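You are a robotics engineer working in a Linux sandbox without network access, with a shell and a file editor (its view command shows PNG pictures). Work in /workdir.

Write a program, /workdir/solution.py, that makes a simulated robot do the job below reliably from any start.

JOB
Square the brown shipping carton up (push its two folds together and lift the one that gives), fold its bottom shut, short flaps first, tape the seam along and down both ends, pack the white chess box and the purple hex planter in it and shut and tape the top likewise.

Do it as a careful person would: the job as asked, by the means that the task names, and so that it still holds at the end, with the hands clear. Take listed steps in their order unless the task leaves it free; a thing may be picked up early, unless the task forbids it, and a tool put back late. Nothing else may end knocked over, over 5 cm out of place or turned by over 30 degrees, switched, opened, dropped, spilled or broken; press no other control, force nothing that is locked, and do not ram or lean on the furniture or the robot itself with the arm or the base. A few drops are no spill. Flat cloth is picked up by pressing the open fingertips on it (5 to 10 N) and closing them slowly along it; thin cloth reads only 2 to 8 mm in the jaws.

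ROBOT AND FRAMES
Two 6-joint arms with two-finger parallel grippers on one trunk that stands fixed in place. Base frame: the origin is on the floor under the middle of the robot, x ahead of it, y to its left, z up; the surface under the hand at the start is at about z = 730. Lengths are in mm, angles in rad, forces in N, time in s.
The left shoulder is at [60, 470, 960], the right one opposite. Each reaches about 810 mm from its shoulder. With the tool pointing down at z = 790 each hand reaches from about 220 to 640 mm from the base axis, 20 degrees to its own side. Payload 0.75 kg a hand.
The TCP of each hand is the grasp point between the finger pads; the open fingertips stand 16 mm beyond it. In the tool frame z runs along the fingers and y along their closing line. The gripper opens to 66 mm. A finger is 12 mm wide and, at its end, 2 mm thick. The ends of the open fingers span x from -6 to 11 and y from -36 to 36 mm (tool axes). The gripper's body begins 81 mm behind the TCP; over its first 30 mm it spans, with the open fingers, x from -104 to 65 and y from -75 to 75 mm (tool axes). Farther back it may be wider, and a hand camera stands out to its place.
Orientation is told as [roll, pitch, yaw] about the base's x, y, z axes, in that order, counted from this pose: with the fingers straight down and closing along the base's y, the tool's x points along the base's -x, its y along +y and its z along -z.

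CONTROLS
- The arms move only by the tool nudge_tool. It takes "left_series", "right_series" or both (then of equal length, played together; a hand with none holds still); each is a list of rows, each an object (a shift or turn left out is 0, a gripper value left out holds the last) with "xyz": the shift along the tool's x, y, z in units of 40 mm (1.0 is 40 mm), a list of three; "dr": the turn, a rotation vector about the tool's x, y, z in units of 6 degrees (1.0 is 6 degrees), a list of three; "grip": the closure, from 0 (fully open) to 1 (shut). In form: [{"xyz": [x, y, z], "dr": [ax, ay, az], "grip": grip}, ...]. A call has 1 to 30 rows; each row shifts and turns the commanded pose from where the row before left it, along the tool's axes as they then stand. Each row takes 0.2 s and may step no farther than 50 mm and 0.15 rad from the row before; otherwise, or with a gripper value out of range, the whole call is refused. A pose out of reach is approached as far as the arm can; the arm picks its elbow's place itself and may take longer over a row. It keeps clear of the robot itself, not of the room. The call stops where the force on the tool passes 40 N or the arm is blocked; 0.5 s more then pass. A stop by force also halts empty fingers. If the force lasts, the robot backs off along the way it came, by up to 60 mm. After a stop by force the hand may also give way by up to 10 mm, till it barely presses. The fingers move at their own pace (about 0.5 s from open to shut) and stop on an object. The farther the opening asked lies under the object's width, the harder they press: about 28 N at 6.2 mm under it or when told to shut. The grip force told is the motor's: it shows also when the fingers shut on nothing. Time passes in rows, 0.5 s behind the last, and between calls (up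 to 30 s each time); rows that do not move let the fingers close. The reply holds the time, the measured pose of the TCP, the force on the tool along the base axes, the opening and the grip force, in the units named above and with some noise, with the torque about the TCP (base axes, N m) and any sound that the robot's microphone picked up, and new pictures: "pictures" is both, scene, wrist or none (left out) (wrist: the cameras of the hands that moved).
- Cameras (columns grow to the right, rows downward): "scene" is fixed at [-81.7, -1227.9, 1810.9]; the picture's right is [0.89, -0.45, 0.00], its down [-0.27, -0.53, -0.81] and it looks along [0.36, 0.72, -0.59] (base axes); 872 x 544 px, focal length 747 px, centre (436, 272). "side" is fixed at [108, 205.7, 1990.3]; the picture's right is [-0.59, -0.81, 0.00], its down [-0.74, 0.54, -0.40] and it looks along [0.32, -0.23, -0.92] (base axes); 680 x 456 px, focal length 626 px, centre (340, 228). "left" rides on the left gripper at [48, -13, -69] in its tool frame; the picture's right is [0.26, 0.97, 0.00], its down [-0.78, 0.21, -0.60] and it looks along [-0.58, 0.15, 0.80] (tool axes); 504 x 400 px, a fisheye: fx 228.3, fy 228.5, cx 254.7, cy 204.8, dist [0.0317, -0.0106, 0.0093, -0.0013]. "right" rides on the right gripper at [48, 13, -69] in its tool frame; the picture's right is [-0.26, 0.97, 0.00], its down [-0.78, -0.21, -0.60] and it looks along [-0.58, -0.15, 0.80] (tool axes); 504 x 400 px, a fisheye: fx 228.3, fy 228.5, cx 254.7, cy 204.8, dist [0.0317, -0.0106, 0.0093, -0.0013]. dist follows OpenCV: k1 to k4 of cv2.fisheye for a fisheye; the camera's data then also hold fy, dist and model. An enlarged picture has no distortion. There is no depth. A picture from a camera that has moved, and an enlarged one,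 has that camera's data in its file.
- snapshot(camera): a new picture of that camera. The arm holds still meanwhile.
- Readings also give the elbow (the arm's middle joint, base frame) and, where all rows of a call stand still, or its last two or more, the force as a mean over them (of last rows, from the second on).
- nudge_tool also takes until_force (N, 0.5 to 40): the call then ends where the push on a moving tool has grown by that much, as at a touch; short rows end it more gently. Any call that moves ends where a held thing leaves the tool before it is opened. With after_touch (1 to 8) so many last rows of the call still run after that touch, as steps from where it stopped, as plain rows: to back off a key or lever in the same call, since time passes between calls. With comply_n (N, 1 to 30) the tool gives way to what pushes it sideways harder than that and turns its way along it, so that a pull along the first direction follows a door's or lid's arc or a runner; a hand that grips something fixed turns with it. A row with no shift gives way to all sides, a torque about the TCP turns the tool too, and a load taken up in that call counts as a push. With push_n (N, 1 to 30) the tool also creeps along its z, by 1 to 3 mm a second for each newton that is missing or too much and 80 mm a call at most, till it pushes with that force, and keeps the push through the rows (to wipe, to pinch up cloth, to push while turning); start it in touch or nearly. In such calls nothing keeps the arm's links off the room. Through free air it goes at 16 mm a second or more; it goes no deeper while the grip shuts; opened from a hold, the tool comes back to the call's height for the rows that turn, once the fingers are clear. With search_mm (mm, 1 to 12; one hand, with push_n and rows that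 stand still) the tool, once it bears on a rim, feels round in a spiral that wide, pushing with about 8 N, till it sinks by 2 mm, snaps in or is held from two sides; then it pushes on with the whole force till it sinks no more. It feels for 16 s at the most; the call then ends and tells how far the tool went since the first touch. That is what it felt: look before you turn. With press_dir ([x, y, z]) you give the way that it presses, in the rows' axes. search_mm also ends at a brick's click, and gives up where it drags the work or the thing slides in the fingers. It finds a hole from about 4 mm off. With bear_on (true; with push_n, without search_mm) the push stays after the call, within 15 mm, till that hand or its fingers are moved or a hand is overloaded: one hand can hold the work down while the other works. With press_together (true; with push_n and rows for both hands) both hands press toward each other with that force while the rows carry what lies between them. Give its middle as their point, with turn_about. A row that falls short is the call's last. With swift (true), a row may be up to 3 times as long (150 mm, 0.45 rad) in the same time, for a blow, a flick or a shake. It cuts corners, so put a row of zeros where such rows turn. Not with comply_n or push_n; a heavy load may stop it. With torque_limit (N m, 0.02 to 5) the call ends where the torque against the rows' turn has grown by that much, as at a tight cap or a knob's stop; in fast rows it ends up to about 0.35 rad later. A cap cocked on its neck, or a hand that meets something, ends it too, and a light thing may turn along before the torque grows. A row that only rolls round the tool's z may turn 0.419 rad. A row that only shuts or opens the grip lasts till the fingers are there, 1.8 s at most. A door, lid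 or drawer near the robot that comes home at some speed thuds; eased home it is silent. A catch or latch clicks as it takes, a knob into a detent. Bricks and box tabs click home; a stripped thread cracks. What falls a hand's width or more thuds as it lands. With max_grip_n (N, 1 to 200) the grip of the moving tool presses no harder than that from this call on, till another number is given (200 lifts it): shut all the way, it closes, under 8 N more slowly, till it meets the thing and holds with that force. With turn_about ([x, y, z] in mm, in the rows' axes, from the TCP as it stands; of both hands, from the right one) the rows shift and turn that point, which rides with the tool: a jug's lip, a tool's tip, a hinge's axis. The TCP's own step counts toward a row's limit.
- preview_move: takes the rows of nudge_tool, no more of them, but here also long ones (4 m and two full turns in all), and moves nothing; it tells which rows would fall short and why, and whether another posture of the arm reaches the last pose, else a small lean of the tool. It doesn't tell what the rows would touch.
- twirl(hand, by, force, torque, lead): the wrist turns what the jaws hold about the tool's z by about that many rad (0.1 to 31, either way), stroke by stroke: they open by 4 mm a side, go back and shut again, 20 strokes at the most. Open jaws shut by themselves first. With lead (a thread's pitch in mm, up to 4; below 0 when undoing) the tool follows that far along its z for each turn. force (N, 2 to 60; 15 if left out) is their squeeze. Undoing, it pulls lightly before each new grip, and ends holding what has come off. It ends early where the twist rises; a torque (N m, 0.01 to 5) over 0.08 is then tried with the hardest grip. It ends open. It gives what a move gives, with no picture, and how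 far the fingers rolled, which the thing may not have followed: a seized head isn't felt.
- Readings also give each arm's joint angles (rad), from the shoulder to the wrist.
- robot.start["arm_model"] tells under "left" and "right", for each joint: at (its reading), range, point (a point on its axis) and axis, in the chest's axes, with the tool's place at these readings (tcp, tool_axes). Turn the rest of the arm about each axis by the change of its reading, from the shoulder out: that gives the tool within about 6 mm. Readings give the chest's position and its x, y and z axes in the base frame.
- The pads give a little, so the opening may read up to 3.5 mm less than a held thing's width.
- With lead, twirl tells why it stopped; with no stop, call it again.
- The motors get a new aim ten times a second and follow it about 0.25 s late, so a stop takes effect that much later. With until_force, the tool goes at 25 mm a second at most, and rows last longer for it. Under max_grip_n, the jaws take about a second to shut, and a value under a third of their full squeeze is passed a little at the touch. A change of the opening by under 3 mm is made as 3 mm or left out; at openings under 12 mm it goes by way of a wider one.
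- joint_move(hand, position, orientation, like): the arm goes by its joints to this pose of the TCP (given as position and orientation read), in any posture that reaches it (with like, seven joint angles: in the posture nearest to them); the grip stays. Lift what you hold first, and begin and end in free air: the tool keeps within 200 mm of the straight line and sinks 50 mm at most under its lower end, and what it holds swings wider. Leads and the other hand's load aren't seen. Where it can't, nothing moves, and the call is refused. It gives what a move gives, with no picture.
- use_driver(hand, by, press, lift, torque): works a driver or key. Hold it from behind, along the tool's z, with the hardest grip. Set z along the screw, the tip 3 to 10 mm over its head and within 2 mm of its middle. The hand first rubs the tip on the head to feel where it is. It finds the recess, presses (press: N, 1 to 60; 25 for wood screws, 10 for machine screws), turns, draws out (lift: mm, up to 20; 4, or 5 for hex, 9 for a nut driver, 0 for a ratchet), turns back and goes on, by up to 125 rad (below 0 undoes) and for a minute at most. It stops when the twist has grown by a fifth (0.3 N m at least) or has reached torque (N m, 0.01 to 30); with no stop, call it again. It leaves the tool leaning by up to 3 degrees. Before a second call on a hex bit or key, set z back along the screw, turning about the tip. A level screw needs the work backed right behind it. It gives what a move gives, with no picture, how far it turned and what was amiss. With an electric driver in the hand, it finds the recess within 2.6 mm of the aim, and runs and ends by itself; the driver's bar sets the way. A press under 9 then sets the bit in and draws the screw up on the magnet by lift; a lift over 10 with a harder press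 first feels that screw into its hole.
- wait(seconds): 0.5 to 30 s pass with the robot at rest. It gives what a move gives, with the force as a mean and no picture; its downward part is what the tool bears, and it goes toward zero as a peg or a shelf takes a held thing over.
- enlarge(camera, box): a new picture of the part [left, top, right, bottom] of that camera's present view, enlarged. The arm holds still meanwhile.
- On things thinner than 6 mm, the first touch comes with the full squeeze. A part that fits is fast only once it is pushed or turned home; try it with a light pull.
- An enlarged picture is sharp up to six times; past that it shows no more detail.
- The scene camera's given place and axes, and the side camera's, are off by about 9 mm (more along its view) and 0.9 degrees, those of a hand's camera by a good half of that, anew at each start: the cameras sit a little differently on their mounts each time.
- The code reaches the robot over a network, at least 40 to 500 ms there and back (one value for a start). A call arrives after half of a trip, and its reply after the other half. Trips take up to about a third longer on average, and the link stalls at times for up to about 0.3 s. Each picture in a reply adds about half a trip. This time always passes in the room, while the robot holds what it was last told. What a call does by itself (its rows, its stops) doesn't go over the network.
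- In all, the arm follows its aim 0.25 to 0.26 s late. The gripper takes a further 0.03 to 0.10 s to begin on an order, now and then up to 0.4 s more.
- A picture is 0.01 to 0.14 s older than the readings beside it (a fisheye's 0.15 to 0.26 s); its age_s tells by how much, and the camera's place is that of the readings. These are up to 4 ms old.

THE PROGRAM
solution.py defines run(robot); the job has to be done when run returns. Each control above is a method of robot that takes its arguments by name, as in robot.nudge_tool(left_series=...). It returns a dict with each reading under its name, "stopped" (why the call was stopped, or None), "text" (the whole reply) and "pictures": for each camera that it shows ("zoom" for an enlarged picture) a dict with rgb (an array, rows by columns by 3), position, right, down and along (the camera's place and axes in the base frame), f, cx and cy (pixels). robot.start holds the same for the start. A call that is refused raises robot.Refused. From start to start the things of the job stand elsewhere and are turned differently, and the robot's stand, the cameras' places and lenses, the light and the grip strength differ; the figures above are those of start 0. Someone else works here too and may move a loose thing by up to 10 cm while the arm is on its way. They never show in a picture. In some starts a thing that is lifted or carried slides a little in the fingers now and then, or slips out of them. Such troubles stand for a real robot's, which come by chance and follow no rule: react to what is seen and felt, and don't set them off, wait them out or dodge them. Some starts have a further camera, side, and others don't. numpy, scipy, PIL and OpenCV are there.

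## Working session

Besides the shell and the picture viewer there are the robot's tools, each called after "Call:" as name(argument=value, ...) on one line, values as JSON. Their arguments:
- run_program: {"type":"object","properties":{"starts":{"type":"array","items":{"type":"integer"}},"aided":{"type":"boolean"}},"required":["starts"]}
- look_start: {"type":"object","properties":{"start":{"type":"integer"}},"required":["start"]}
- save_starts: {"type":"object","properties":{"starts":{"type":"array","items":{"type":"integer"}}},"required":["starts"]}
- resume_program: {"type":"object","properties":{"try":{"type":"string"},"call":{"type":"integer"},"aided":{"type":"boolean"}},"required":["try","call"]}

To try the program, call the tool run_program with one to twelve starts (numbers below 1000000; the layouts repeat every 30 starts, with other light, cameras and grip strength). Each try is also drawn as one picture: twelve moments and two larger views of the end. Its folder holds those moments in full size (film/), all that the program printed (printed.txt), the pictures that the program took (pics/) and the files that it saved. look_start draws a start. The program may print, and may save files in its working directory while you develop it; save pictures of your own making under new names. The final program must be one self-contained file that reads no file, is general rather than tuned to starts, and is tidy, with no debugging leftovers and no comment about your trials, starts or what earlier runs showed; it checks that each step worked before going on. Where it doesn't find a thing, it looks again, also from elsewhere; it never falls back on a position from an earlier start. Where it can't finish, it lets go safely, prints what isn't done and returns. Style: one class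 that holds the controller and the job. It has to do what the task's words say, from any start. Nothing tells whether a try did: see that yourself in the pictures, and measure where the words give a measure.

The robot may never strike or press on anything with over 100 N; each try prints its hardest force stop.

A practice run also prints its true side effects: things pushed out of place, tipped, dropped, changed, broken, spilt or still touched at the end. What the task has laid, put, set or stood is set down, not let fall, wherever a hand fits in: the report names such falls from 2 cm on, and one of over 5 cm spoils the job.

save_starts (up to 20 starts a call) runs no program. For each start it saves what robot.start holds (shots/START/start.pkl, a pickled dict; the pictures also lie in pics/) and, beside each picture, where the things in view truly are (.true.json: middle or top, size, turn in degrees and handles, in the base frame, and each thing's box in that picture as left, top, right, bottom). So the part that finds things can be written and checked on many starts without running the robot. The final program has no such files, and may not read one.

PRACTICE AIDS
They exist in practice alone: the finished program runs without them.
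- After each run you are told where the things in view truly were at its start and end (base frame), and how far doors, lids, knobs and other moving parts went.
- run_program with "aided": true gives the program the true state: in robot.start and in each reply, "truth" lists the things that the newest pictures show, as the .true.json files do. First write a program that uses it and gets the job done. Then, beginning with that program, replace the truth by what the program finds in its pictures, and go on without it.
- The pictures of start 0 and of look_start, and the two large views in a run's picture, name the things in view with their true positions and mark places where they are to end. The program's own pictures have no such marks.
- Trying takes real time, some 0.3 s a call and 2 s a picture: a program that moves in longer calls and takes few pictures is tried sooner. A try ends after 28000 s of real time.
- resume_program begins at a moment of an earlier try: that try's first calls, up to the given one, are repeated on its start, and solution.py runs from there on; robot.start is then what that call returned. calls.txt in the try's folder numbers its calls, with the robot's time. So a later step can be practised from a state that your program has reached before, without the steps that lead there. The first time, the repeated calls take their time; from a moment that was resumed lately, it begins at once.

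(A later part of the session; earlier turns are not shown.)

```bash
cd /workdir && cat src/00_head.py src/10_arm.py
```

```text
"""Squares a flat carton, shuts and tapes its bottom, packs it, and shuts and tapes its top.

Lengths are in mm, forces in N; angles are in degrees unless they belong to a joint.
"""
from collections import namedtuple
from itertools import product
from types import SimpleNamespace

import cv2
import numpy as np
from scipy.spatial import ConvexHull
from scipy.spatial.distance import cdist
from scipy.spatial.transform import Rotation

X, Y, Z = np.eye(3)
LEVEL = np.array([1.0, 1.0, 0.0])
DOWN = np.diag([-1.0, 1.0, -1.0])
HANDS = ("left", "right")
TABLE = 730.0
Unfinished = RuntimeError

# A pose of the TCP, with the closure of the grip and the force with which the hand is to push there.
Way = namedtuple("Way", "p R grip push", defaults=(None, None))
# A convex body in its place, with the weights of log red, green and blue by which it stands out.
Part = namedtuple("Part", "body p R tint")
# The middle and axes of the carton (x along the long walls, y along the tube), the angle between its walls, and
# how far its flaps are folded: those at the -y and the +y end, each on the -x, +x, -z and +z wall.
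Carton = namedtuple("Carton", "p R angle flaps")


def vec(*values):
    return np.array(values if len(values) > 1 else values[0], float)


def norm(v):
    return float(np.linalg.norm(v))


def unit(v):
    return vec(v) / norm(v)


def sin(degrees):
    return np.sin(np.radians(degrees))


def cos(degrees):
    return np.cos(np.radians(degrees))


def wrap(degrees, period=360.0):
    return (degrees + period / 2) % period - period / 2


def heading(v):
    return float(np.degrees(np.arctan2(v[1], v[0])))


def toward(degrees):
    return vec(cos(degrees), sin(degrees), 0)


def spin(rotation_vector):
    return cv2.Rodrigues(vec(rotation_vector))[0]


def swing(axis, angles):
    """The rotations about a unit axis by any array of angles in rad."""
    K = np.cross(np.eye(3), axis)
    angles = np.asarray(angles)[..., None, None]
    return np.eye(3) + np.sin(angles) * K + (1 - np.cos(angles)) * (K @ K)


def turn(axis, degrees):
    return spin(unit(axis) * np.radians(degrees))


def twist(R):
    return Rotation.from_matrix(R).as_rotvec()


def frame(z, y):
    """The rotation whose z axis is z and whose y axis is as near to y as can be."""
    z = unit(z)
    y = unit(y - z * (y @ z))
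    return np.column_stack([np.cross(y, z), y, z])


def solid(corners, spacing=9.0, above=-np.inf):
    """A convex body: its faces, and points along its edges (above a height) with the two faces that meet at each."""
< truncated lines 155-230 >
...ARM ** 2) / (2 * self.UPPER_ARM * self.FOREARM)
        if abs(bend) > 0.985:
            return None
        elbow = np.arccos(bend)
        waist = np.arctan2(w[1], w[0])
        pitch = (np.arctan2(np.hypot(w[0], w[1]), w[2])
                 - np.arctan2(self.FOREARM * np.sin(elbow), self.UPPER_ARM + self.FOREARM * bend))
        M = (spin(Z * waist) @ spin(Y * (pitch + elbow))).T @ R
        return vec(side * waist, pitch - self.ELBOW_OFFSET, elbow + self.ELBOW_OFFSET,
                   side * np.arctan2(M[1, 2], M[0, 2]), np.arccos(np.clip(M[2, 2], -1, 1)),
                   side * np.arctan2(M[2, 1], -M[2, 0]))

    def spare(self, hand, q):
        """How far, in rad, these joint angles stay from their limits, from a straight elbow and from a wrist flip."""
        q = q - self.errors[hand][:6]
        return min((q - self.JOINT_LOW).min(), (self.JOINT_HIGH - q).min(), q[..., 4].min() - 0.15, q[..., 2].min() - 0.4)

    def margin(self, hand, ways):
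        """What the joints have to spare along these poses."""
        Q = [self.joints(hand, w[0], w[1]) for w in ways]
        if any(q is None for q in Q):
            return -9.0
        return -1.0 if len(Q) > 1 and np.abs(np.diff(Q, axis=0)).max() > 2.0 else self.spare(hand, vec(Q))

    def choose(self, hand, plans, ignore=None):
        """Of (cost, poses) plans, the poses that are cheapest once joint limits and nearby things are counted."""
        best = (np.inf, None)
        for cost, ways in sorted(plans, key=lambda plan: plan[0]):
            margin = self.margin(hand, ways) if cost < best[0] else -1
            if margin > 0.02:
                cost += 200 * max(0, 0.2 - margin)
                if ignore is not None:
                    gap = self.clearance(hand, vec([self.joints(hand, w.p, w.R) for w in ways]), ignore).min()
                    cost += 3 * max(0, 12 - gap)
                best = min(best, (cost, ways), key=lambda plan: plan[0])
        if best[1] is None:
            raise Unfinished(f"the {hand} hand has no posture for the next move")
        return best[1]

    def angles(self, hand):
        return np.delete(vec(self.reading[hand + "_joint angles"]), 2)

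    def true_angles(self, hand):
        return self.angles(hand) + self.errors[hand][:6]

    def pose(self, hand):
        """Where the TCP truly is, by the readings and their known errors."""
        return self.forward(hand, self.true_angles(hand))

    def tip(self, hand):
        p, R = self.pose(hand)
        return p + R @ self.point[hand]

    def width(self, hand):
        return self.reading[hand + "_width"]

    def call(self, name, **arguments):
        reply = getattr(self.robot, name)(**arguments)
        self.reading.update(reply)
        self.sounds += [line for line in reply.get("text", "").split("\n") if line.startswith("heard")]
        return reply

    def leverage(self, hand, q, point):
        """By how many rad each joint gives for each newton at a point of the tool."""
        joints, p, R = self.links(hand, q)
        return vec([np.cross(axis, p + R @ point - at) for at, axis in joints]) / 1000 / self.STIFFNESS[:, None]

    def sag(self, hand, q):
        """By how much the joints give under the arm's weight and its load."""
        sag = self.leverage(hand, q, -100 * Z)[:, 2] * self.UNBORNE
        if self.load[hand] is not None:
            sag += self.leverage(hand, q, self.load[hand][0])[:, 2] * self.load[hand][1]
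        return sag

    def felt(self, hand):
        """The force with which a hand pushes at its working point, going by how far its soft joints give."""
        q = self.true_angles(hand)
        give = self.joints(hand, *self.aim[hand]) - self.angles(hand) - self.sag(hand, q)
        slopes = self.leverage(hand, q, self.point[hand]) / self.FRICTION[:, None]
        return np.linalg.solve(slopes.T @ slopes + np.eye(3) / 100, slopes.T @ (give / self.FRICTION))

    def between(self, hand, a, b, share, by_joints):
        """The pose that lies this share of the way from a to b."""
        if by_joints:
            qa, qb = self.joints(hand, a.p, a.R), self.joints(hand, b.p, b.R)
            if qa is None or qb is None:
                raise Unfinished(f"the {hand} hand can't reach {b.p.round()}")
            p, R = self.forward(hand, qa + (qb - qa) * share)
        else:
            p, R = a.p + (b.p - a.p) * share, a.R @ spin(twist(a.R.T @ b.R) * share)
        pushes = [np.zeros(3) if w.push is None else w.push for w in (a, b)]
        return Way(p, R, b.grip, pushes[0] + (pushes[1] - pushes[0]) * share)

    def sample(self, routes, step, by_joints):
        """Cuts the hands' routes into equally many poses that lie at most step apart."""
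        poses = {h: [] for h in routes}
        last = {h: self.goal[h] for h in routes}
        for i in range(max(map(len, routes.values()))):
            ends = {h: Way(*route[min(i, len(route) - 1)]) for h, route in routes.items()}
            count = 1
            for h, end in ends.items():
                probe = [self.between(h, last[h], end, k / 6, by_joints) for k in range(7)]
                for a, b in zip(probe, probe[1:]):
                    count = max(count, 6 * norm(b.p - a.p) / step, 6 * norm(twist(a.R.T @ b.R)) / 0.135,
                                6 * norm(b.push - a.push) / 4)
            count = int(np.ceil(count - 1e-6))
            for h, end in ends.items():
                poses[h] += [self.between(h, last[h], end, (k + 1) / count, by_joints) for k in range(count)]
            last = ends
        return poses

    def aims(self, hand, poses):
        """What has to be commanded for the soft, sticking joints to pass through these poses."""
        before = self.joints(hand, self.goal[hand].p, self.goal[hand].R)
        lead, aims = self.lead[hand], []
        for way in poses:
            q = self.joints(hand, way.p, way.R)
            trimmed = self.joints(hand, way.p + self.trim[hand], way.R)
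            if q is None or trimmed is None or np.abs(q - before).max() > 1.2:
                raise Unfinished(f"the {hand} hand can't reach {way.p.round()}")
            lead = np.clip(lead + 4 * (q - before), -self.FRICTION, self.FRICTION)
            aimed = (trimmed - self.errors[hand][:6] + lead + self.sag(hand, q)
                     + self.leverage(hand, q, self.point[hand]) @ way.push)
            limited = np.clip(aimed, self.JOINT_LOW + 0.01, self.JOINT_HIGH - 0.01)
            if np.abs(limited - aimed).max() > 0.08:
                raise Unfinished(f"the {hand} hand can't reach {way.p.round()}")
            aims.append(Way(*self.forward(hand, limited), way.grip))
            before = q
        return aims, lead

    def move(self, left=None, right=None, step=42.0, by_joints=False, **options):
        """Moves one hand or both through the given poses; tells whether they got to the end."""
        routes = {h: r if isinstance(r, list) else [r] for h, r in zip(HANDS, (left, right)) if r is not None}
        poses = self.sample(routes, step, by_joints)
        planned = {h: self.aims(h, poses[h]) for h in routes}
        rows, reached = {h: [] for h in routes}, []
        last = {h: Way(*self.aim[h]) for h in routes}
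        for ends in zip(*(planned[h][0] for h in routes)):
            ends = dict(zip(routes, ends))
            count = int(1 + max(max(norm(e.p - last[h].p) / 49, norm(twist(last[h].R.T @ e.R)) / 0.148)
                                for h, e in ends.items()))
            for k in range(count):
                for h, end in ends.items():
                    a, b = last[h], self.between(h, last[h], end, 1 / (count - k), False)
                    row = {"xyz": (a.R.T @ (b.p - a.p) / 40).tolist(),
                           "dr": (np.degrees(twist(a.R.T @ b.R)) / 6).tolist()}
                    rows[h].append(row if b.grip is None else {**row, "grip": float(b.grip)})
                    last[h] = b
                reached.append(dict(last))
        for first in range(0, len(reached), 30):
            series = {h + "_series": rows[h][first:first + 30] for h in routes}
            reply = self.call("nudge_tool", **series, **options)
            if reply["stopped"] or "out of reach" in reply["text"] or "fell short" in reply["text"]:
                for h in routes:
                    self.aim[h], self.goal[h] = self.forward(h, self.angles(h)), Way(*self.pose(h))
                    self.lead[h], self.trim[h] = np.zeros(6), np.zeros(3)
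                    self.adrift.add(h)
                return False
            for h in routes:
                self.aim[h] = reached[first:first + 30][-1][h][:2]
        for h in routes:
            self.goal[h], self.lead[h] = poses[h][-1], planned[h][1]
        return True

    def anchor(self):
        """Commands a pose in absolute terms for each hand whose aim is no longer known exactly."""
        for hand in sorted(self.adrift):
            p, R = self.aim[hand]
            try:
                self.call("joint_move", hand=hand, position=p.tolist(),
                          orientation=Rotation.from_matrix(R @ DOWN).as_euler("xyz").tolist())
                self.adrift.discard(hand)
            except self.robot.Refused:
                continue

    def lag(self, hand):
        """How far the hand's working point still is from where it was sent."""
        return self.goal[hand].p + self.goal[hand].R @ self.point[hand] - self.tip(hand)

    def shifted(self, hand, by=(0, 0, 0), grip=None):
        return Way(self.goal[hand].p + vec(by), self.goal[hand].R, grip)

    def grip(self, hand, closure, force=200):
        return self.move(**{hand: self.goal[hand]._replace(grip=closure)}, max_grip_n=force)

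    def settle(self, hand, tolerance=2.0, axes=np.eye(3)):
        """Corrects the aim of a hand that is free along these axes till it is where it was sent."""
        for _ in range(3):
            lag = self.lag(hand) @ axes.T @ axes
            if norm(lag) < tolerance:
                return
            self.trim[hand] = np.clip(self.trim[hand] + lag, -15, 15)
            self.move(**{hand: self.goal[hand]})

    def at_tip(self, point, R, grip=None, push=None):
        """The pose that puts the middle of the fingertips at a point."""
        return Way(point - R @ self.FINGERTIP, R, grip, push)

    # ------------------------------------------------------------------ ways through the room

    # Balls (x, y, z, radius, in the tool's axes) that fill a shut hand; the first four move with the fingers.
    BALLS = vec((3, 4, 0, 16), (3, -4, 0, 16), (0, 22, -42, 25), (0, -22, -42, 25), (0, 58, -90, 25), (0, -58, -90, 25),
                (0, 0, -95, 30), (54, 0, -85, 20), (-82, 0, -105, 34), (-40, 0, -120, 30), (0, 0, -145, 38),
                (0, 0, -200, 45))
    ROOM = {"table": [Part(block(1400, 2000, 200), vec(400, 0, TABLE - 100), np.eye(3), None)],
            "platform": [Part(block(600, 1500, 300), vec(-110, 0, 690), np.eye(3), None)]}

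    def balls(self, hand, q, with_load=True):
        """Middles and radii of balls that fill the arm, the hand and what it holds."""
        joints, p, R = self.links(hand, q)
        local = np.vstack([self.BALLS, self.held[hand][:None if with_load else 0]])
        local[:4, 1] += np.sign(local[:4, 1]) * self.width(hand) / 2
        shoulder, elbow, wrist = (joints[k][0] for k in (1, 2, 4))
        arm = [wrist + (elbow - wrist) * share for share in (0.25, 0.5, 0.75, 1)] + [(elbow + shoulder) / 2]
        return (np.concatenate([p[..., None, :] + local[:, :3] @ np.swapaxes(R, -1, -2), np.stack(arm, -2)], -2),
                np.append(local[:, 3], np.full(len(arm), 48)))

    def clearance(self, hand, q, ignore=()):
        """How far the arm keeps from the room, the things in it and the other arm."""
        middles, radii = self.balls(hand, q)
        other = HANDS[hand == "left"]
        others, other_radii = self.balls(other, self.true_angles(other))
        gaps = [(cdist(middles.reshape(-1, 3), others) - other_radii - 12).min(1).reshape(middles.shape[:-1])]
        for part in (part for name, parts in {**self.ROOM, **self.things}.items() if name not in ignore for part in parts):
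            beyond = np.abs((middles - part.p) @ part.R) - part.body.half
            gaps.append(np.linalg.norm(np.maximum(beyond, 0), axis=-1) + np.minimum(beyond.max(-1), 0))
        return (np.min(gaps, 0) - radii).min(-1)

    def route(self, hand, way):
        """Joint angles on a short way to a pose that keeps clear of everything."""
        ends = [self.joints(hand, w.p, w.R) for w in (self.goal[hand], way)]
        if ends[0] is None or ends[1] is None:
            raise Unfinished(f"the {hand} hand can't reach {way.p.round()}")
        first, last = ends
        at_ends = self.clearance(hand, vec(ends))
        shares = np.linspace(0, 1, 9)[1:, None]

        def costs(vias):
            stops = np.concatenate([np.broadcast_to(first, (len(vias), 1, 6)), vias,
                                    np.broadcast_to(last, (len(vias), 1, 6))], 1)
            q = (stops[:, :-1, None] + np.diff(stops, axis=1)[:, :, None] * shares).reshape(len(vias), -1, 6)
            wanted = np.minimum(32, np.minimum(*(gap - 3 + 0.2 * np.linalg.norm((q - end) * self.EFFORT, axis=-1)
                                                 for gap, end in zip(at_ends, ends))))
            outreach = np.sin(q[..., 1] + self.ELBOW_OFFSET) + np.sin(q[..., 1] + q[..., 2])
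            lack = np.maximum(wanted - self.clearance(hand, q), 100 * (0.45 - outreach)).max(1).clip(0)
            return np.linalg.norm(np.diff(stops, axis=1) * self.EFFORT, axis=-1).sum(1) + 60 * lack, lack

        best = first + (last - first) * vec(1 / 3, 2 / 3)[:, None]
        if costs(best[None])[1][0] == 0:
            return [last]
        dice = self.dice
        low, high = np.maximum(self.JOINT_LOW + 0.15, vec(-9, -9, 0.6, -9, 0.3, -9)), self.JOINT_HIGH - 0.15
        for scale in (1, 1, 0.6, 0.4, 0.25, 0.15, 0.1):
            vias = best + scale * (dice.normal(size=(160, 2, 6)) + dice.normal(size=(160, 1, 6))) * 90 / self.EFFORT.clip(200)
            vias[:20] = vec(ends) + dice.normal(size=(20, 2, 6)) * 0.08 - vec(0, 0.3, 0, 0, 0, 0)
            vias = np.concatenate([best[None], np.clip(vias, low, high)])
            cost, lack = costs(vias)
            best = vias[cost.argmin()]
        if lack[cost.argmin()] > 14:
            raise Unfinished(f"the {hand} hand finds no free way to {way.p.round()}")
        return [*best, last]

    def travel(self, hand, way, step=42.0):
        """Takes a hand to a pose through free air."""
        self.trim[hand] = np.zeros(3)
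        for _ in range(3):
            ways = [Way(*self.forward(hand, q), way.grip) for q in self.route(hand, way)]
            if self.move(**{hand: ways}, by_joints=True, step=step):
                return
        raise Unfinished(f"the {hand} hand is held up on its way to {way.p.round()}")
```

```bash
cd /workdir && sed -n 76,115p src/00_head.py && sed -n 1,42p src/10_arm.py && cat src/20_see.py
```

```text
def twist(R):
    return Rotation.from_matrix(R).as_rotvec()


def frame(z, y):
    """The rotation whose z axis is z and whose y axis is as near to y as can be."""
    z = unit(z)
    y = unit(y - z * (y @ z))
    return np.column_stack([np.cross(y, z), y, z])


def solid(corners, spacing=9.0, above=-np.inf):
    """A convex body: its faces, and points along its edges (above a height) with the two faces that meet at each."""
    hull = ConvexHull(vec(corners))
    samples = []
    for face, (triangle, neighbours) in enumerate(zip(hull.simplices, hull.neighbors)):
        for k, other in enumerate(neighbours):
            sides = hull.equations[[face, other]]
            if other > face and sides[0, :3] @ sides[1, :3] < 0.998:
                a, b = hull.points[np.delete(triangle, k)]
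                count = round(norm(b - a) / spacing) if max(a[2], b[2]) > above else 0
                samples += [(a + (b - a) * (i + 0.5) / count, unit(b - a), sides) for i in range(count)]
    points, tangents, sides = map(np.array, zip(*samples))
    return SimpleNamespace(faces=np.unique(hull.equations.round(5), axis=0), half=np.abs(hull.points).max(0),
                           points=points, tangents=tangents, sides=sides)


def block(*size):
    return solid(vec(list(product((-0.5, 0.5), repeat=3))) * size)


def prism(radius, height, sides):
    return solid([toward(360 * k / sides) * radius + Z * z * height for k in range(sides) for z in (-0.5, 0.5)])


class CartonPacker:
    """The controller of the two arms, the vision, and the job."""

    # ------------------------------------------------------------------ the arms

    SHOULDER = {"left": vec(60, 470, 960), "right": vec(60, -470, 960)}
    UPPER_ARM, FOREARM, HAND, ELBOW_OFFSET = 305.94, 300.0, 200.0, 0.1974
    JOINT_LOW = vec(-3.054, -1.815, 0.035, -3.054, -1.832, -3.054)
    JOINT_HIGH = vec(3.054, 1.2217, 3.106, 3.054, 2.199, 3.054)
    STIFFNESS = vec(43, 265, 227, 10.4, 37.1, 10.4)  # N m per rad
    FRICTION = vec(4.5, 10, 9.5, 3.5, 3, 6) / 1000  # rad by which a joint trails its aim
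    UNBORNE = vec(0, 11, 6, 2, 3, 0)  # weight at the hand that each joint's motor doesn't make up for
    EFFORT = vec(450, 450, 350, 120, 160, 60)  # mm of way that a rad of each joint counts as
    FINGERTIP = vec(4, 0, 16)

    def __init__(self, robot):
        self.robot = robot
        self.reading = dict(robot.start)
        self.sounds = []
        self.errors = {h: np.zeros(12) for h in HANDS}  # of the six joints' readings, and of the camera's mount
        self.aim = {h: self.forward(h, self.angles(h)) for h in HANDS}
        self.goal = {h: Way(*self.pose(h)) for h in HANDS}
        self.lead = {h: np.zeros(6) for h in HANDS}
        self.trim = {h: np.zeros(3) for h in HANDS}
        self.point = {h: self.FINGERTIP for h in HANDS}
        self.load = {h: None for h in HANDS}
        self.held = {h: np.zeros((0, 4)) for h in HANDS}
        self.adrift = set(HANDS)
        self.tone = {h: np.zeros(3) for h in HANDS}
        self.things = {}
        self.places = {}
        self.carton = None
        self.dice = np.random.default_rng(0)

    def links(self, hand, q):
        """The point and axis of each joint, and the pose of the TCP, at these joint angles."""
        side = 1 if hand == "right" else -1
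        p, R, joints = self.SHOULDER[hand], np.eye(3), []
        chain = ((side * Z, 0, 0), (Y, self.ELBOW_OFFSET, self.UPPER_ARM), (Y, -self.ELBOW_OFFSET, self.FOREARM),
                 (side * Z, 0, 0), (Y, 0, 0), (side * Z, 0, self.HAND))
        for angle, (axis, offset, length) in zip(np.moveaxis(q, -1, 0), chain):
            joints.append((p, R @ axis))
            R = R @ (swing(axis, angle + offset) if angle.ndim else spin(axis * (angle + offset)))
            p = p + R[..., 2] * length
        return joints, p, R

    # ------------------------------------------------------------------ the cameras

    FIELD = 1.1  # radius of a fisheye's picture, in focal lengths
    CELL = 4.0
    MOUNT = {"left": (vec(47.8, -12.8, -69.4), spin((-0.545, -0.4195, 1.262))),
             "right": (vec(47.8, 12.8, -69.4), spin((-0.449, -0.5824, 1.759)))}
    FINGER = solid([(-1.35, -0.2, 15), (8.8, -0.2, 15), (-1.35, 1.4, 15), (8.4, 1.4, 15), (-15.1, 3.4, -25),
                    (19, 3.4, -25), (16.8, 17.8, -25), (-11, 17.8, -25)], 4.0, -20)
    KNUCKLE = solid([(-15, 3, -24), (20, 3, -24), (17, 18, -22), (-30, 5, -64), (26, 3, -60), (-12, 18, -22),
                     (21, 38, -32), (21, 47, -48), (22, 47, -75), (-22, 47, -75), (-24, 4, -75), (22, 4, -75)])
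    RAIL = Part(block(48, 170, 40), vec(0, 0, -91), np.eye(3), None)
    CARD, WHITE, PURPLE = vec(1, -0.5, -0.5), vec(0.9, -0.4, 0), vec(0.2, -0.4, 0.2)
    BLUE, ORANGE, BLACK = vec(-0.4, 0, 0.4), vec(0.5, 0, -0.5), vec(-0.15, -0.15, -0.15)

    @staticmethod
    def project(view, d):
        """Pixels of points given in the camera's axes."""
        radius = np.hypot(d[..., 0], d[..., 1]) + 1e-9
        angle = np.arctan2(radius, d[..., 2])
        return view.centre + view.focal * d[..., :2] * (np.interp(angle, *view.lens) / radius)[..., None]

    @staticmethod
    def pick(image, pixels):
        """Values of an image between its pixels."""
        flat = pixels.reshape(-1, 2).astype(np.float32)
        padded = np.resize(flat, (len(flat) // 256 + 1, 256, 2))
        values = cv2.remap(image, padded, None, cv2.INTER_LINEAR, borderMode=cv2.BORDER_CONSTANT)
        return values.reshape(-1, *image.shape[2:])[:len(flat)].reshape(*pixels.shape[:-1], *image.shape[2:])

    def camera(self, hand, q, errors=None):
        """Where a hand's camera truly is, and its axes, at these readings of the joints."""
        errors = self.errors[hand] if errors is None else errors
        p, R = self.forward(hand, q + errors[:6])
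        eye, axes = self.mount(hand, errors[6:])
        return p + R @ eye, R @ axes

    def mount(self, hand, errors):
        eye, axes = self.MOUNT[hand]
        return eye + errors[:3], spin(errors[3:]) @ axes

    def fingers(self, width, body):
        return [Part(body, Y * side * width / 2, np.diag([1.0, side, 1.0]), self.BLACK) for side in (1, -1)]

    def develop(self, hand, picture):
        """A hand's picture as log colours, with its lens and the readings that belong to it."""
        angles = np.linspace(0, np.pi, 1200)
        bent = angles * (1 + sum(k * np.minimum(angles, 1.3) ** (2 * i + 2) for i, k in enumerate(picture["dist"])))
        view = SimpleNamespace(hand=hand, q=self.angles(hand), width=self.width(hand), lens=(angles, bent),
                               focal=vec(picture["f"], picture["fy"]), centre=vec(picture["cx"], picture["cy"]) - 0.5)
        view.colour = np.log(cv2.GaussianBlur(np.asarray(picture["rgb"], np.float32), (0, 0), 0.6) + 20)
        own, other = (self.balls(h, self.true_angles(h), with_load=False) for h in (hand, HANDS[hand == "left"]))
        view.arms = [np.concatenate([a[-4:], b]) for a, b in zip(own, other)]
        self.mask(view)
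        return view

    def mask(self, view, hand_hides=True):
        """Marks where the picture shows the room, and not the lens's rim or the robot."""
        rows, columns = view.colour.shape[:2]
        d = (np.stack(np.meshgrid(np.arange(1.5, columns, 4), np.arange(1.5, rows, 4)), -1) - view.centre) / view.focal
        radius = np.linalg.norm(d, axis=-1, keepdims=True) + 1e-9
        angle = np.interp(radius, *view.lens[::-1])
        eye, axes = self.mount(view.hand, self.errors[view.hand][6:])
        rays = np.concatenate([d / radius * np.sin(angle), np.cos(angle)], -1) @ axes.T
        clear = radius[..., 0] < self.FIELD
        if hand_hides:
            for part in [self.RAIL, *self.fingers(view.width, self.FINGER), *self.fingers(view.width, self.KNUCKLE)]:
                clear &= np.isinf(self.depths(eye, rays, part))
            place, turned = self.camera(view.hand, view.q)
            sights = (view.arms[0] - place) @ turned @ axes.T
            clear &= (rays @ sights.T < np.sqrt(np.abs((sights ** 2).sum(1) - view.arms[1] ** 2))).all(-1)
        view.clear = cv2.erode(cv2.resize(np.float32(clear), (columns, rows)), np.ones((3, 3), np.uint8), borderValue=0)

    def peek(self, hand, target, side=Z, distance=270):
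        """A picture of a place from about that side of it, taken from a free pose near the hand's present one."""
        eye, axes = self.MOUNT[hand]
        sight, options = frame(axes[:, 2] - 0.3 * axes[:, 1], Y), []
        for _ in range(700):
            back = unit(unit(side) + self.dice.normal(size=3) * self.dice.uniform(0, 0.5))
            R = frame(-back, self.dice.normal(size=3)) @ sight.T
            farther = self.dice.uniform(0, 90)
            q = self.joints(hand, target + back * (distance + farther) - R @ eye, R)
            if q is not None and self.spare(hand, q) > 0.15:
                options.append((900 * norm(back - unit(side)) + 1.5 * farther
                                + norm((q - self.true_angles(hand)) * self.EFFORT), q))
        for _, q in sorted(options, key=lambda option: option[0]):
            if self.clearance(hand, q) > 35:
                self.travel(hand, Way(*self.forward(hand, q), None if len(self.held[hand]) else 0))
                break
        return self.look(hand)

    def look(self, hand):
        """A picture from a hand, taken once the arm has come to rest."""
        self.call("wait", seconds=0.5)
        return self.develop(hand, self.call("snapshot", camera=hand)["pictures"][hand])

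    @staticmethod
    def depths(eye, directions, part):
        """How many lengths of each direction away from the eye the part is met."""
        normals = part.body.faces[:, :3] @ part.R.T
        heights = normals @ (eye - part.p) + part.body.faces[:, 3]
        slopes = directions @ normals.T + 1e-12
        enter = np.where(slopes < 0, -heights / slopes, 0).max(-1)
        leave = np.where(slopes > 0, -heights / slopes, np.inf).min(-1)
        return np.where(enter < leave, enter, np.inf)

    def outline(self, view, camera, parts):
        """The visible points on the parts' contours, with their pixels and the way outward there."""
        eye, axes = camera
        found = []
        for index, (body, p, R, _) in enumerate(parts):
            local_eye = (eye - p) @ R
            facing = body.sides[..., :3] @ local_eye + body.sides[..., 3] > 0
            rim = facing[:, 0] != facing[:, 1]
            points, tangents = body.points[rim], body.tangents[rim]
            outward = np.cross(tangents, points - local_eye)
            outward *= (np.sign((outward * body.sides[rim, :, :3].sum(1)).sum(1))
                        / (np.linalg.norm(outward, axis=1) + 1e-9))[:, None]
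            found.append((np.full(len(points), index), points, p + points @ R.T - eye, tangents @ R.T, outward @ R.T))
        owner, local, sight, tangent, outward = map(np.concatenate, zip(*found))
        pixel = self.project(view, sight @ axes)
        along = self.project(view, (sight + tangent) @ axes) - pixel
        across = along[:, ::-1] * vec(1, -1) / (np.linalg.norm(along, axis=1)[:, None] + 1e-9)
        across *= np.sign(((self.project(view, (sight + outward) @ axes) - pixel) * across).sum(1))[:, None]
        distance = np.linalg.norm(sight, axis=1)
        near, far = (vec([self.depths(eye, sight + outward * gap, part) for part in parts]) for gap in (0.2, 2.5))
        keep = (near.min(0) > 1 - 1.5 / distance) & (far.min(0) > 1 + 4 / distance)
        keep &= self.pick(view.clear, pixel) > 0.99
        tints = vec([part.tint for part in parts])
        inner = np.isfinite(far.min(0)) & (tints[far.argmin(0)] == tints[owner]).all(1)
        return SimpleNamespace(owner=owner[keep], local=local[keep], pixel=pixel[keep], across=across[keep],
                               tint=tints[owner[keep]], inner=inner[keep])

    def match(self, view, camera, parts, reach):
        """Adds to the outline how far outward, within reach, the picture shows an edge, and how clearly."""
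        rim = self.outline(view, camera, parts)
        blur = 2 + reach // 8
        steps = np.arange(-reach - blur, reach + blur + 1.0)
        pixels = rim.pixel[:, None] + rim.across[:, None] * steps[:, None]
        weights = np.where(rim.inner[:, None], 1 / 3, rim.tint)
        profile, clear = (self.pick(view.colour, pixels) * weights[:, None]).sum(2), self.pick(view.clear, pixels)
        span = 2 * reach + 1
        contrast = sum(profile[:, blur - k:blur - k + span] - profile[:, blur + k:blur + k + span]
                       for k in range(1, blur + 1)) / blur
        contrast = np.where(rim.inner[:, None], np.abs(contrast), contrast)
        contrast *= np.minimum(clear[:, :span], clear[:, -span:]) > 0.99
        peak = np.zeros_like(contrast)
        peak[:, 1:-1] = contrast[:, 1:-1] * (contrast[:, 1:-1] >= np.maximum(contrast[:, :-2], contrast[:, 2:]))
        best = np.argmax(np.sqrt(np.maximum(peak, 0)) / (1 + (steps[blur:-blur] / reach) ** 2), 1).clip(1, span - 2)
        before, at, after = (contrast[np.arange(len(best)), best + k] for k in (-1, 0, 1))
        rim.offset = best - reach + np.clip((after - before) / (2 * (2 * at - before - after) + 1e-9), -0.5, 0.5)
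        strength = peak[np.arange(len(best)), best]
        rim.trust = np.where(rim.inner, 0.4 * np.clip(strength / 0.1 - 0.4, 0, 1), np.clip(strength / 0.15 - 0.4, 0, 1))
        return rim

    def fit(self, views, stage, guess, spread, reaches=(24, 16, 10, 6, 4, 3)):
        """The parameters at which stage, which gives a camera and parts for each view, best meets the edges."""
        x = vec(guess)
        for reach in reaches:
            rims = [self.match(view, *shown, reach) for view, shown in zip(views, stage(x))]

            def misses(values):
                out = []
                for view, rim, ((eye, axes), parts) in zip(views, rims, stage(values)):
                    p, R = (vec([part[k] for part in parts])[rim.owner] for k in (1, 2))
                    pixel = self.project(view, (p + np.einsum("nij,nj->ni", R, rim.local) - eye) @ axes)
                    out.append(((pixel - rim.pixel) * rim.across).sum(1) - rim.offset)
                return np.concatenate(out)

            miss, trust = misses(x), np.concatenate([rim.trust for rim in rims])
            slopes = np.column_stack([(misses(x + 0.01 * step) - miss) / 0.01 for step in np.diag(spread)])
            change, away = np.zeros(len(x)), (x - guess) / spread
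            for scale in np.geomspace(reach, 0.6 + reach / 8, 6):
                weight = trust / (1 + ((miss + slopes @ change) / scale) ** 2) ** 2 / (1.2 + reach / 8) ** 2
                information = slopes.T @ (slopes * weight[:, None]) + np.eye(len(x))
                change = -np.linalg.solve(information, slopes.T @ (weight * miss) + away)
            x = x + change * spread
        met = (np.abs(miss + slopes @ change) < 2) & (trust > 0.2)
        outer = ~np.concatenate([rim.inner for rim in rims])
        seen_in = np.repeat(np.arange(len(views)), [len(rim.inner) for rim in rims])
        hits, tries = (np.bincount(seen_in[chosen], minlength=len(views)) for chosen in (met & outer, outer))
        return SimpleNamespace(x=x, doubt=np.sqrt(np.diag(np.linalg.inv(information))) * spread, count=met.sum(),
                               share=hits.sum() / max(tries.sum(), 1), shares=(hits + 8) / (tries + 8))

    def colours(self, views, points):
        """The log colours, less the table's, that the views show at these points; near and steep ones count most."""
        total, weights = 0, 1e-9
        for view in views:
            eye, axes = self.camera(view.hand, view.q)
            pixels, sight = self.project(view, (points - eye) @ axes), eye - points
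            weight = (self.pick(view.clear, pixels) > 0.99) * (300 * sight[..., 2] / (sight ** 2).sum(-1)) ** 4
            total = total + (self.pick(view.colour, pixels) - self.tone[view.hand]) * weight[..., None]
            weights = weights + weight
        return total / weights[..., None], weights > 0.01

    def grid(self, height):
        x, y = np.meshgrid(np.arange(160, 900, self.CELL), np.arange(-800, 480, self.CELL), indexing="ij")
        return np.stack([x, y, np.full_like(x, TABLE + height)], -1)

    def learn_tone(self, hand, views):
        """Notes the colour in which a hand's camera shows the table."""
        colours, seen = self.colours(views, self.grid(0)[15:95, 30:270])
        colours = colours[seen] + self.tone[hand]
        greenness = colours @ vec(-1, 1, 0)
        self.tone[hand] = np.median(colours[greenness >= np.percentile(greenness, 60)], 0)

    def find_patch(self, points, likeness, length, width):
        """Where a rectangle fills a map of likeness (-1 to 1) best, how it is turned, and how well it fills it."""
        reach = np.hypot(length, width) / 2 + 25
        x, y = np.meshgrid(*[np.arange(-(reach // self.CELL), reach // self.CELL + 1) * self.CELL] * 2, indexing="ij")
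        found = []
        for yaw in range(0, 180, 5):
            beyond = np.maximum(np.abs(x * cos(yaw) + y * sin(yaw)) - length / 2,
                                np.abs(y * cos(yaw) - x * sin(yaw)) - width / 2)
            inside, ring = beyond < 0, (beyond > 4) & (beyond < 24)
            scores = cv2.filter2D(np.float32(likeness), -1, np.float32(0.6 * inside / inside.sum() - 0.4 * ring / ring.sum()),
                                  borderType=cv2.BORDER_CONSTANT)
            found.append((scores.max(), yaw, points.reshape(-1, 3)[scores.argmax()]))
        score, yaw, p = max(found, key=lambda f: f[0])
        return p, yaw, score
```

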